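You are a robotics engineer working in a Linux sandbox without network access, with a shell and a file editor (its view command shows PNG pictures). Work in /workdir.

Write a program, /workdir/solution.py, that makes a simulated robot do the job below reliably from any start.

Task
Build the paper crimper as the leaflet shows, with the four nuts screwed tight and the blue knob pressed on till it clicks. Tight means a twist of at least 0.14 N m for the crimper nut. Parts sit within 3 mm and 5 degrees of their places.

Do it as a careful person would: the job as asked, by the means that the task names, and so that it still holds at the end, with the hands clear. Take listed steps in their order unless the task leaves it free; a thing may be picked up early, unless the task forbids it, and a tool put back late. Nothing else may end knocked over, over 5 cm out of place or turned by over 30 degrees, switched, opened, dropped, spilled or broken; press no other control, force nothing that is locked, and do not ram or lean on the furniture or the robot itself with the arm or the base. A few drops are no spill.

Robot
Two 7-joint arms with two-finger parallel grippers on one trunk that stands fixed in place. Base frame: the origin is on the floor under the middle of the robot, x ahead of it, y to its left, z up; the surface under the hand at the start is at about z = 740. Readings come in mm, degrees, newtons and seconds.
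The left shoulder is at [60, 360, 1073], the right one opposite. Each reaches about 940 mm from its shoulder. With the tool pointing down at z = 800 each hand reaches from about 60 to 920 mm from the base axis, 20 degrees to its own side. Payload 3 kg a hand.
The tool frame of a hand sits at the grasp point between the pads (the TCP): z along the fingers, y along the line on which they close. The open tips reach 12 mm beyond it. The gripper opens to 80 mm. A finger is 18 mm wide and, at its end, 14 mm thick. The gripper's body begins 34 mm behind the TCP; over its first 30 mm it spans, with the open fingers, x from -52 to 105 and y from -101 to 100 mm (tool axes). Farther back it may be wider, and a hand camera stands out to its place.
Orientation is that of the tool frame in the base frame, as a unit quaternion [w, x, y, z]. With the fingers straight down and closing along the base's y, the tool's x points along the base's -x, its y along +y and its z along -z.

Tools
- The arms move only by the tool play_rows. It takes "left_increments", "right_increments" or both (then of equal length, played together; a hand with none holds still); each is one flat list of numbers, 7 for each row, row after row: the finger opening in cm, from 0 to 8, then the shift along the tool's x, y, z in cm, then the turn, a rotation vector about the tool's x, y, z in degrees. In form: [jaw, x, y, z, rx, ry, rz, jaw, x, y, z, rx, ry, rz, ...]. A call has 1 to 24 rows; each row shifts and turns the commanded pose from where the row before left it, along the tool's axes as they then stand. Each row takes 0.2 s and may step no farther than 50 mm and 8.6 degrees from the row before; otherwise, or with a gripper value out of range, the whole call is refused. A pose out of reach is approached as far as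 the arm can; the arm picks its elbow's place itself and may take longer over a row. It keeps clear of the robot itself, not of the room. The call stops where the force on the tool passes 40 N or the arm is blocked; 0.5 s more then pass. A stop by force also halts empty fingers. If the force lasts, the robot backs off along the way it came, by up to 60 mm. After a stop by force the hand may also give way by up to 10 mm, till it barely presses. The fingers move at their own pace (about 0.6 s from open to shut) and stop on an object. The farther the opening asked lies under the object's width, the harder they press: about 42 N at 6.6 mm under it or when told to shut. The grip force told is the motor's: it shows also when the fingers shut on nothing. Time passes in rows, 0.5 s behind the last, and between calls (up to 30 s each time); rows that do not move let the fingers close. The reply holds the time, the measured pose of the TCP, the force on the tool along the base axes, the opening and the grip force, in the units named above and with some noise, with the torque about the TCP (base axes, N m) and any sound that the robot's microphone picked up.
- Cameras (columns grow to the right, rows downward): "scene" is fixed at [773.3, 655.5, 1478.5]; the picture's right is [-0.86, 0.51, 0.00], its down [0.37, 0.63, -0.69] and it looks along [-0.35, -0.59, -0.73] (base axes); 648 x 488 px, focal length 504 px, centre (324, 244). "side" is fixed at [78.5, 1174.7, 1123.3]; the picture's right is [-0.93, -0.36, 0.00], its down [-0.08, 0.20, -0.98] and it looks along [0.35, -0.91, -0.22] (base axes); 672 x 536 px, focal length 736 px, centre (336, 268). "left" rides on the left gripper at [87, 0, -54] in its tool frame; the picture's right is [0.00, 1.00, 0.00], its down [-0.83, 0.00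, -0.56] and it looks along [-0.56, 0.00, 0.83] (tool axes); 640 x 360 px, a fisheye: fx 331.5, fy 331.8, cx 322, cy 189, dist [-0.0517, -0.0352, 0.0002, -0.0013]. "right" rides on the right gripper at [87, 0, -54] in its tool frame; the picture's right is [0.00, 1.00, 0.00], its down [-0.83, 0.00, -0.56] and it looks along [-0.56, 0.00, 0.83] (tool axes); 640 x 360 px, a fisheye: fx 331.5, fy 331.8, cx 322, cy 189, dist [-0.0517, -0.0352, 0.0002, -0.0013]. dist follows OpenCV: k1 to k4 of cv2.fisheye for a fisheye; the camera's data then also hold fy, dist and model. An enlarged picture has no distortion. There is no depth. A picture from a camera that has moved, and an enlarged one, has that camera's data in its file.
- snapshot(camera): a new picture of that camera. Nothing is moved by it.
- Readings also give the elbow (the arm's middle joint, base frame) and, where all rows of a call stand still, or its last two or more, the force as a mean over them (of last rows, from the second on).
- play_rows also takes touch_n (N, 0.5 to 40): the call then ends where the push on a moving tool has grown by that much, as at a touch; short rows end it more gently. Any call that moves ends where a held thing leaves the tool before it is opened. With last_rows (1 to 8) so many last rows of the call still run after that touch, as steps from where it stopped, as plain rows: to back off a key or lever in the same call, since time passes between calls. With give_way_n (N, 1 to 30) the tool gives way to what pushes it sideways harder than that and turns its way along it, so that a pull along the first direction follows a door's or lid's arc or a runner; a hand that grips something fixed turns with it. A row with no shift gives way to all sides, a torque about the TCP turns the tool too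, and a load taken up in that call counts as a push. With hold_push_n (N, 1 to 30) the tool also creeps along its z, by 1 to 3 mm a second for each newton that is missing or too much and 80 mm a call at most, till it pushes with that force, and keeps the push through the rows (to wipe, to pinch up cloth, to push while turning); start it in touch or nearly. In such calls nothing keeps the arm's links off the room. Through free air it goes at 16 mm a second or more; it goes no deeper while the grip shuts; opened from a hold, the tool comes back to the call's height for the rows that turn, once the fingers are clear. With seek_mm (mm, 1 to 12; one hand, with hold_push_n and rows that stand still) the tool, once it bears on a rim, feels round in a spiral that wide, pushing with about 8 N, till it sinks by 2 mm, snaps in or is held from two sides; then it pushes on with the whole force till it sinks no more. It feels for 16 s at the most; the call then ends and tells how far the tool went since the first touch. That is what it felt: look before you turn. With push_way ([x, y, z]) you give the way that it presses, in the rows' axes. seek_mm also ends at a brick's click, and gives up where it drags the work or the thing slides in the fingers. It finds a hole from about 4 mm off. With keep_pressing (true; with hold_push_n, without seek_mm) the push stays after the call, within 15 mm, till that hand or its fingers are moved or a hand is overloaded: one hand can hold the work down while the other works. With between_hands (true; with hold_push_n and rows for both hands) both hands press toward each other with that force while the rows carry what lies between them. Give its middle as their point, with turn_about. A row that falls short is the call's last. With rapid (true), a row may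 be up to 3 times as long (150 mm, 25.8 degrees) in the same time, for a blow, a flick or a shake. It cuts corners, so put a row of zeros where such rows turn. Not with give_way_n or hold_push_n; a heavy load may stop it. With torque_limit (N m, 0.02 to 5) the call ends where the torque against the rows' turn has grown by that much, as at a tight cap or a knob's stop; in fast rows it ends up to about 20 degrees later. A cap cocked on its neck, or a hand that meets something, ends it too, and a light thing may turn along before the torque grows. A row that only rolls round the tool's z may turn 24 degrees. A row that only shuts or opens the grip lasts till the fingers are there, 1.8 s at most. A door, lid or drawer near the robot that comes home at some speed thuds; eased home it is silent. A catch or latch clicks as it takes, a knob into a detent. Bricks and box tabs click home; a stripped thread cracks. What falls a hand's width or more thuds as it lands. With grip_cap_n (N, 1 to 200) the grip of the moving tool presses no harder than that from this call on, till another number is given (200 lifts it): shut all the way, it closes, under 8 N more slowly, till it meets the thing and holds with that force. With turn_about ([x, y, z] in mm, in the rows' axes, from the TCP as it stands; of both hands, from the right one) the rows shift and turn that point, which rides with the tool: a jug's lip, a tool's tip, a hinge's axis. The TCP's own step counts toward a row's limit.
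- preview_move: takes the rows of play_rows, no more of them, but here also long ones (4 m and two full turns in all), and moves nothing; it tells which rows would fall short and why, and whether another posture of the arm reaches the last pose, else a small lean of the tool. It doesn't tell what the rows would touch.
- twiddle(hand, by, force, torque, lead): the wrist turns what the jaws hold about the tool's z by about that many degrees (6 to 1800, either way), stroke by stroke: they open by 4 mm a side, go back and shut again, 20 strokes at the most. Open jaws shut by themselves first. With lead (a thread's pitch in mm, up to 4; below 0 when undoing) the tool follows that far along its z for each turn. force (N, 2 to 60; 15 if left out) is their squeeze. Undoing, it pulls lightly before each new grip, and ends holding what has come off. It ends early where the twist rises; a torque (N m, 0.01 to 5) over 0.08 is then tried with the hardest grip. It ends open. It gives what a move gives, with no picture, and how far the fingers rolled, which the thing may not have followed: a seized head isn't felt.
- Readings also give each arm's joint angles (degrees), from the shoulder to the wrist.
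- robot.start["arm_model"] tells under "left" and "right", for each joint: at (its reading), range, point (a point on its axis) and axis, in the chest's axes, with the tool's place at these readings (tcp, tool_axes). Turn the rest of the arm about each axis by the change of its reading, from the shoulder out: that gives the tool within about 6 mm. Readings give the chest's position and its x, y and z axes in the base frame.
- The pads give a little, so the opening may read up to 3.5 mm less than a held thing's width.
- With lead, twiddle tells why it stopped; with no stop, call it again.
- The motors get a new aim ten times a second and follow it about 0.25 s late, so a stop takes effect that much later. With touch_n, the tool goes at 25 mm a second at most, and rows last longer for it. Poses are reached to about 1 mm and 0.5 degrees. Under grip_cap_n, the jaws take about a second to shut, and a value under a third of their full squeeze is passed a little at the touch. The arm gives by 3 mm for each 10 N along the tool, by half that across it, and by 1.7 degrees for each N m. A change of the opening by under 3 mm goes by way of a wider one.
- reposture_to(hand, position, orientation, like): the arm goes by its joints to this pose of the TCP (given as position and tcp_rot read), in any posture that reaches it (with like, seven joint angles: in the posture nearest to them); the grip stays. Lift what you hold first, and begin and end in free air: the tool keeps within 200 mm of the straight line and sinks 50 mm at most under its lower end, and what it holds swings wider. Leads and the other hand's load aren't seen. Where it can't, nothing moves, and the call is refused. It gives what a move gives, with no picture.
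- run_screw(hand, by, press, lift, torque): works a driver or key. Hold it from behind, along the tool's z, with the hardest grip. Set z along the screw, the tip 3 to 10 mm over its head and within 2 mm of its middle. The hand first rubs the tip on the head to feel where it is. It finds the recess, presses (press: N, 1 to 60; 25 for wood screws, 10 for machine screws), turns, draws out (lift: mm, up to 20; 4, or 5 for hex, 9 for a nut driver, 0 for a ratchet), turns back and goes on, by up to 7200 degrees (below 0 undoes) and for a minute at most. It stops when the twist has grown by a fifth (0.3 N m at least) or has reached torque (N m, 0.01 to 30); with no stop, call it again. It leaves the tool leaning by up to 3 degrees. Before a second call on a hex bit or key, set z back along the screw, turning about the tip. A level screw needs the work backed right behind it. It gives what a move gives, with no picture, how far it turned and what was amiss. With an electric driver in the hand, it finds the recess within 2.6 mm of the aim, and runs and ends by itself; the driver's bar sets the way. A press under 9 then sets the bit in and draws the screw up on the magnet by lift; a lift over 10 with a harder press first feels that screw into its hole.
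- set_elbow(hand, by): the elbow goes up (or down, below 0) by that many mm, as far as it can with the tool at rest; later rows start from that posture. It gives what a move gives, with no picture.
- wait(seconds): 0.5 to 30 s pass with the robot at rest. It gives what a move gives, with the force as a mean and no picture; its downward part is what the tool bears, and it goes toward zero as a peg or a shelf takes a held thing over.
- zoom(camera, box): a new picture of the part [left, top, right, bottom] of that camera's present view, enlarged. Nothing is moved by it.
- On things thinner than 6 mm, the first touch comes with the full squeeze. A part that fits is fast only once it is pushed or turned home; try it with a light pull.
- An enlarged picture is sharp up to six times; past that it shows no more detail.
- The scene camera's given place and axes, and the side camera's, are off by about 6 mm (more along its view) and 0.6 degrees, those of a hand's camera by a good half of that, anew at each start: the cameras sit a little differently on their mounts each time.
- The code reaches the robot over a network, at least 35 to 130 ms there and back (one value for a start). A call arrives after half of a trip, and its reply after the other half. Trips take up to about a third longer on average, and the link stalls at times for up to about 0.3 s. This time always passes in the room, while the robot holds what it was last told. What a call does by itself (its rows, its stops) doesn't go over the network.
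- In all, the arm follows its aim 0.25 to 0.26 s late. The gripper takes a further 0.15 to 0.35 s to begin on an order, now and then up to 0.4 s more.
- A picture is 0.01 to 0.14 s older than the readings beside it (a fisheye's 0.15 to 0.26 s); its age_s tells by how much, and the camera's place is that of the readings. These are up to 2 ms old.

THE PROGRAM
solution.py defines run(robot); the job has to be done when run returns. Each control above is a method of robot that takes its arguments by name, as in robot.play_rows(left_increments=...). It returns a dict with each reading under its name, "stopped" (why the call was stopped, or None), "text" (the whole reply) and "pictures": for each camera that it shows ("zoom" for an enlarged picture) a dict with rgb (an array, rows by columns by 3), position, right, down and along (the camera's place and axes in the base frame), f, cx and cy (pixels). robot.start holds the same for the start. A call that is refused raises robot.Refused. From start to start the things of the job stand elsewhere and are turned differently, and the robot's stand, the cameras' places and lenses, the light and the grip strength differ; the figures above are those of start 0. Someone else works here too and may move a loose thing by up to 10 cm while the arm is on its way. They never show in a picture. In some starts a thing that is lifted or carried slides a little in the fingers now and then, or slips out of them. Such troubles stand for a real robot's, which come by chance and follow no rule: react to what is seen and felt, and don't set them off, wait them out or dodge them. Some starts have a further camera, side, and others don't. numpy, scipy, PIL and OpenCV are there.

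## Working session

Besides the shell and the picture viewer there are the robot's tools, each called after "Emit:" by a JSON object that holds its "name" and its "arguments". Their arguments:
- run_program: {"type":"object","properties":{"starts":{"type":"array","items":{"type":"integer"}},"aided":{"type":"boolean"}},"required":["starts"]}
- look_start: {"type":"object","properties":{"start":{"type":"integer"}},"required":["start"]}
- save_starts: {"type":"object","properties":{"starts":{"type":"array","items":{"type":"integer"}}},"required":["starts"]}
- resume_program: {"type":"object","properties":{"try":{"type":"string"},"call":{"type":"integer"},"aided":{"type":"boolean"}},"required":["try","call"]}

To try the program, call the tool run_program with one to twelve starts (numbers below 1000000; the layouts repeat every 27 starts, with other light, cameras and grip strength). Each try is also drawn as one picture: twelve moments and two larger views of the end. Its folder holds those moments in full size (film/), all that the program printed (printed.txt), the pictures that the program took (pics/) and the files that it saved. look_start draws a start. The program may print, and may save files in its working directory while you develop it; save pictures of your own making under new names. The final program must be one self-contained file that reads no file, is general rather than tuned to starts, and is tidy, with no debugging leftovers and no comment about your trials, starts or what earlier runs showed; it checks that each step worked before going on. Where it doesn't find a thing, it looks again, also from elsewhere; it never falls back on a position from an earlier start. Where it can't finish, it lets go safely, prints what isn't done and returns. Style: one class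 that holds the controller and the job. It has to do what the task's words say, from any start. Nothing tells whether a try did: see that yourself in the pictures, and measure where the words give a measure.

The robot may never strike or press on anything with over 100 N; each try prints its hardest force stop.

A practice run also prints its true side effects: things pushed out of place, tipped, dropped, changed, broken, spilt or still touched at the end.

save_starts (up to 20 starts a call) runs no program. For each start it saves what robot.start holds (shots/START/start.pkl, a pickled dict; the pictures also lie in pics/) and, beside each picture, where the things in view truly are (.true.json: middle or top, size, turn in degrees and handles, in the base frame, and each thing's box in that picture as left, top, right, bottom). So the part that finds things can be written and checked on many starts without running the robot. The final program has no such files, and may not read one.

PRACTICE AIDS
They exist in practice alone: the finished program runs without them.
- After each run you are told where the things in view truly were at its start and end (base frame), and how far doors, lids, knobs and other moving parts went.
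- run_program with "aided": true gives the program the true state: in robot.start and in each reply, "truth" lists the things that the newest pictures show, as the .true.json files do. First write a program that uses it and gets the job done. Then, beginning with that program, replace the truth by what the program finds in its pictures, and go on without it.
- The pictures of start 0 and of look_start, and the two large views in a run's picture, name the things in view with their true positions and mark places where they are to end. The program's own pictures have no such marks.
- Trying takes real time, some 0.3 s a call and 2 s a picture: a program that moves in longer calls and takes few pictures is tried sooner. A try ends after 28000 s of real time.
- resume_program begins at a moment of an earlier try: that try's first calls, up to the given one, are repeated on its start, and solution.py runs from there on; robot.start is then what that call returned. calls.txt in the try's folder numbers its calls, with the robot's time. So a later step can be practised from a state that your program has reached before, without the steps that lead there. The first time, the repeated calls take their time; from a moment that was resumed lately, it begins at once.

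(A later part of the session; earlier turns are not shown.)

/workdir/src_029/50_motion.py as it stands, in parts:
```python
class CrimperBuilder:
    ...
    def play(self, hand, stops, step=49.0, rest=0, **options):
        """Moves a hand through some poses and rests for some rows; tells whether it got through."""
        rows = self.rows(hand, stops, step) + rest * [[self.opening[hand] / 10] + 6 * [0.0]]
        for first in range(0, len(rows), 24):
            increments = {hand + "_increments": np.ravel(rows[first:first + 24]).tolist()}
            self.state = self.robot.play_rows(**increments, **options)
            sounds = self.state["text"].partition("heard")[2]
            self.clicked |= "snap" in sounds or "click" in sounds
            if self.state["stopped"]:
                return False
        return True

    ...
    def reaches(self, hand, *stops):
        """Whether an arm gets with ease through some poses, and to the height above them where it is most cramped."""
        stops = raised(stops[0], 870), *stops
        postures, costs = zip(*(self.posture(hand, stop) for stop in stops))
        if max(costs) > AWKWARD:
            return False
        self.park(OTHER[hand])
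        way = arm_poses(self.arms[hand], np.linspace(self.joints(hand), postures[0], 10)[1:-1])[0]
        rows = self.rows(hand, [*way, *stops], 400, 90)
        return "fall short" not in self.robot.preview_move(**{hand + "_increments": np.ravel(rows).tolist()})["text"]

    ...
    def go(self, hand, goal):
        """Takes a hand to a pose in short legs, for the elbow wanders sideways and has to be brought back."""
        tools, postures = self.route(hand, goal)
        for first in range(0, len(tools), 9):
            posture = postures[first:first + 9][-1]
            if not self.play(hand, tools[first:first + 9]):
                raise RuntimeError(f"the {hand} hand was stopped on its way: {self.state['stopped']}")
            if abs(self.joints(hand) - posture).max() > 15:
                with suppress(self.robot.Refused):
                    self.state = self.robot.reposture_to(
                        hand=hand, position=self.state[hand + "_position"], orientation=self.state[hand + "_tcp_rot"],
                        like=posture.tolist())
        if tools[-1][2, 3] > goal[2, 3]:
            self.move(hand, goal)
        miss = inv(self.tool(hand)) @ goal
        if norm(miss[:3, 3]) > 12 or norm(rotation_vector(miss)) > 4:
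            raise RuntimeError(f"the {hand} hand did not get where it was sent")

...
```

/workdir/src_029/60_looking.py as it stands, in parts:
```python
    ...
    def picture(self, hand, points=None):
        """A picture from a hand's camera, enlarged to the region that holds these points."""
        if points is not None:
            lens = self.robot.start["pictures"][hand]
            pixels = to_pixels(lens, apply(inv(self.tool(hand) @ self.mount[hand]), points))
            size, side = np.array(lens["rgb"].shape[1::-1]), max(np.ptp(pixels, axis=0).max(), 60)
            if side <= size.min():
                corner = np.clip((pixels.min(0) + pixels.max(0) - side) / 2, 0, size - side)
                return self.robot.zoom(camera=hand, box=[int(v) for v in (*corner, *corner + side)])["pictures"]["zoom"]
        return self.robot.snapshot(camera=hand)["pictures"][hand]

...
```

View /workdir/v/e177.png

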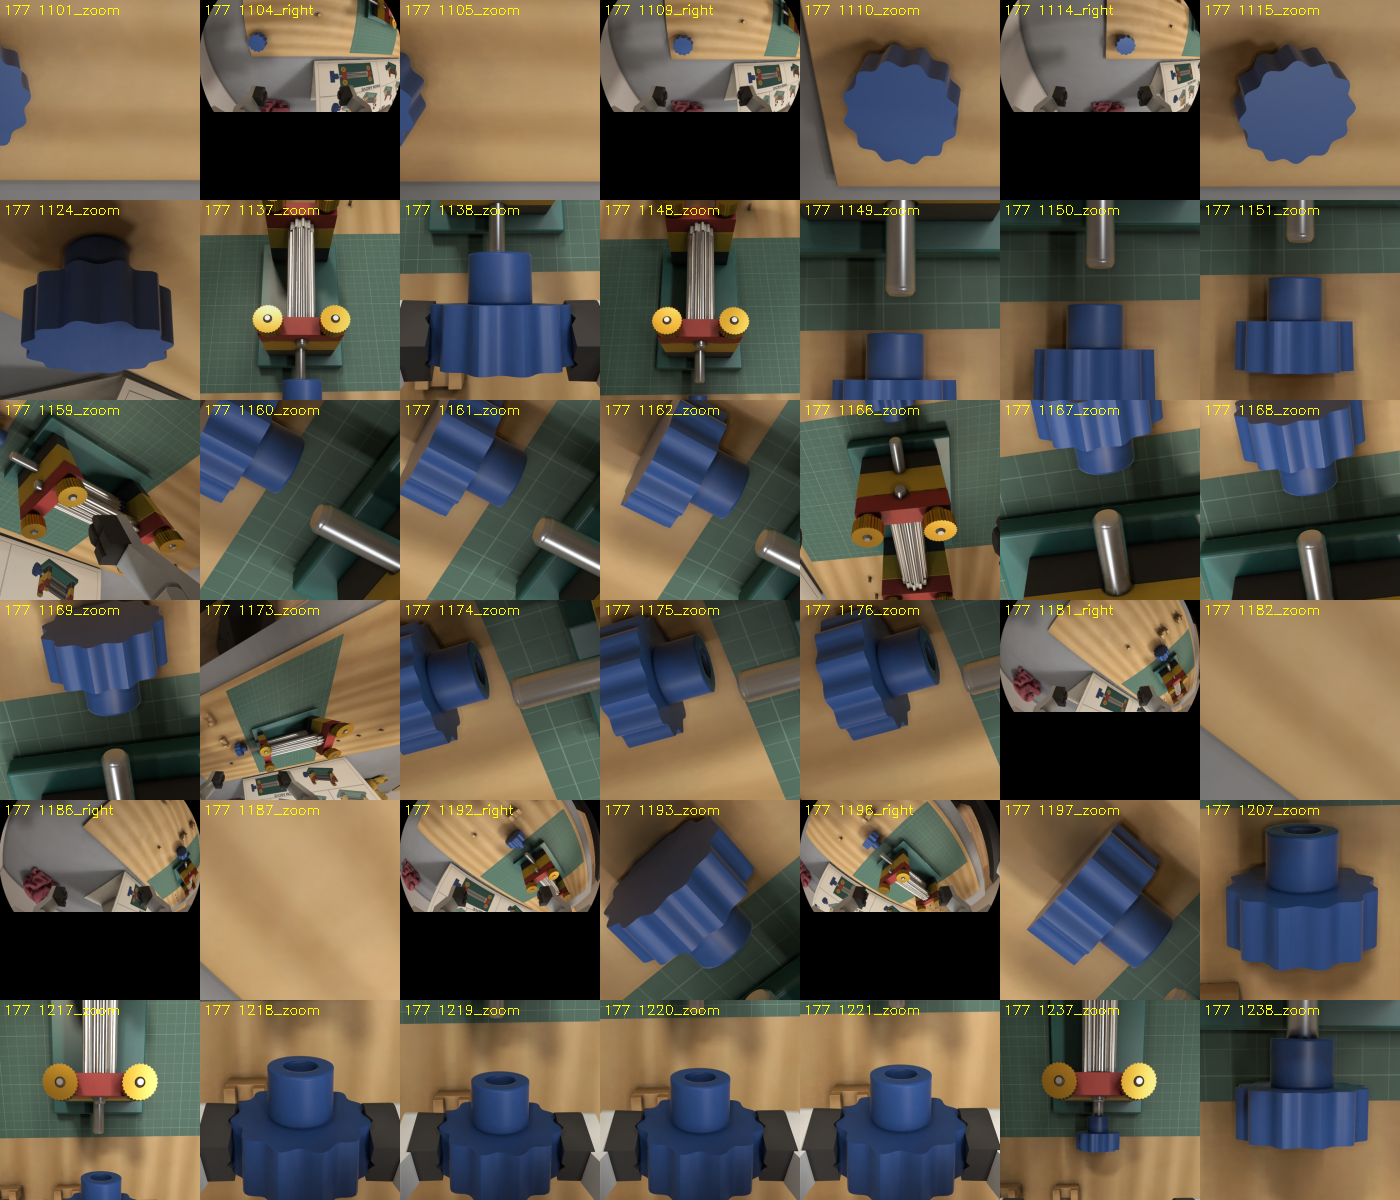

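View /workdir/v/e_other.png

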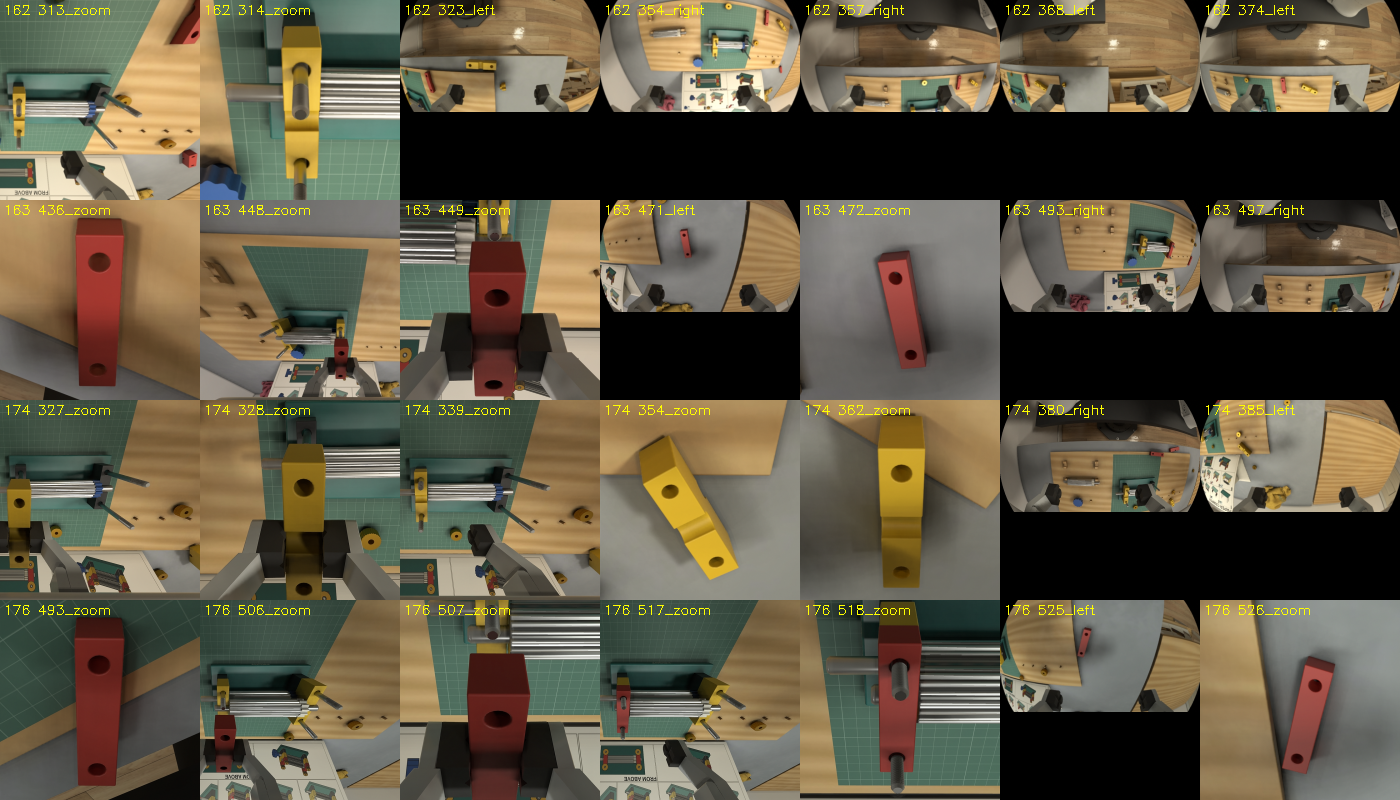

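```bash
cd /workdir; python - <<'E'
import re,glob,cv2,numpy as np
def sheet(items,name,n=6):
    ims=[]
    for s,f in items:
        im=cv2.imread(f); h,w=im.shape[:2]; k=min(260/w,170/h); im=cv2.resize(im,(int(w*k),int(h*k)),interpolation=cv2.INTER_AREA)
        c=np.zeros((170,260,3),np.uint8); c[:im.shape[0],:im.shape[1]]=im
        cv2.putText(c,f"{s} "+f.split('/')[-1][:-4],(3,14),0,.45,(0,255,255),1); ims.append(c)
    cv2.imwrite(name,np.vstack([np.hstack(ims[i:i+n]) for i in range(0,len(ims),n)]))
code={'play_rows':'.','zoom':'z','snapshot':'S','preview_move':'?','reposture_to':'r','twiddle':'T'}
items=[]
for s,at,pick in ((162,302,(-4,-1,0,7,8,10)),(163,435,(-4,-1,0,7,8,10)),(174,322,(-4,-1,0,7,8,10)),(176,491,(-4,-1,0,1,2,4))):
    L=[l.split() for l in open(f'runs/029_start{s}/calls.txt')]
    seq=''.join(code.get(l[3],'!') for l in L)
    P=[f for n,f in sorted((int(f.split('/')[-1].split('_')[0]),f) for f in glob.glob(f'runs/029_start{s}/pics/*.png')) if n>0]
    k=sum(c in 'zS' for c in seq[:at]); print(s,len(P),sum(c in 'zS' for c in seq))
    items+=[(s,P[k+i]) for i in pick]
sheet(items,'v/e_other.png')
E
```

```text
162 180 180
163 179 179
174 179 179
176 178 178
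```

View /workdir/v/e_other.png

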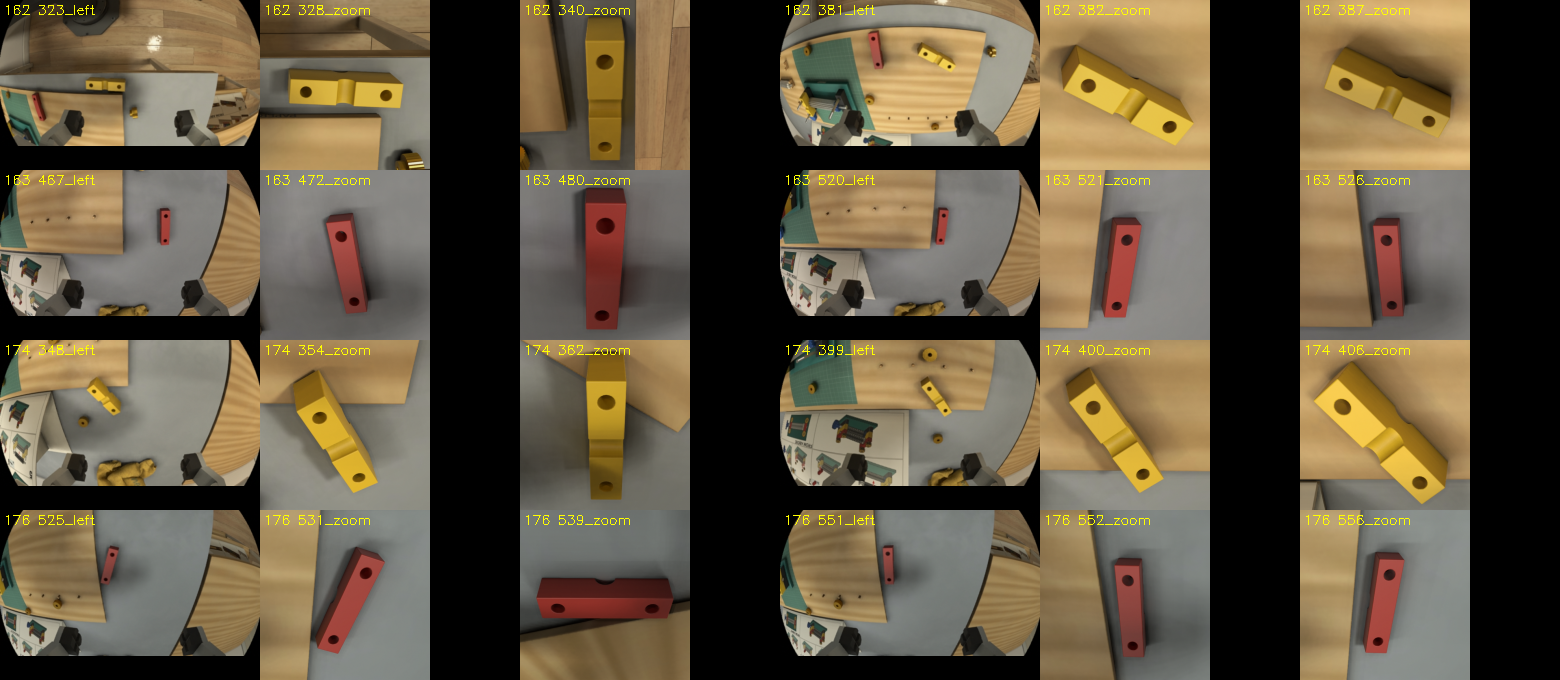

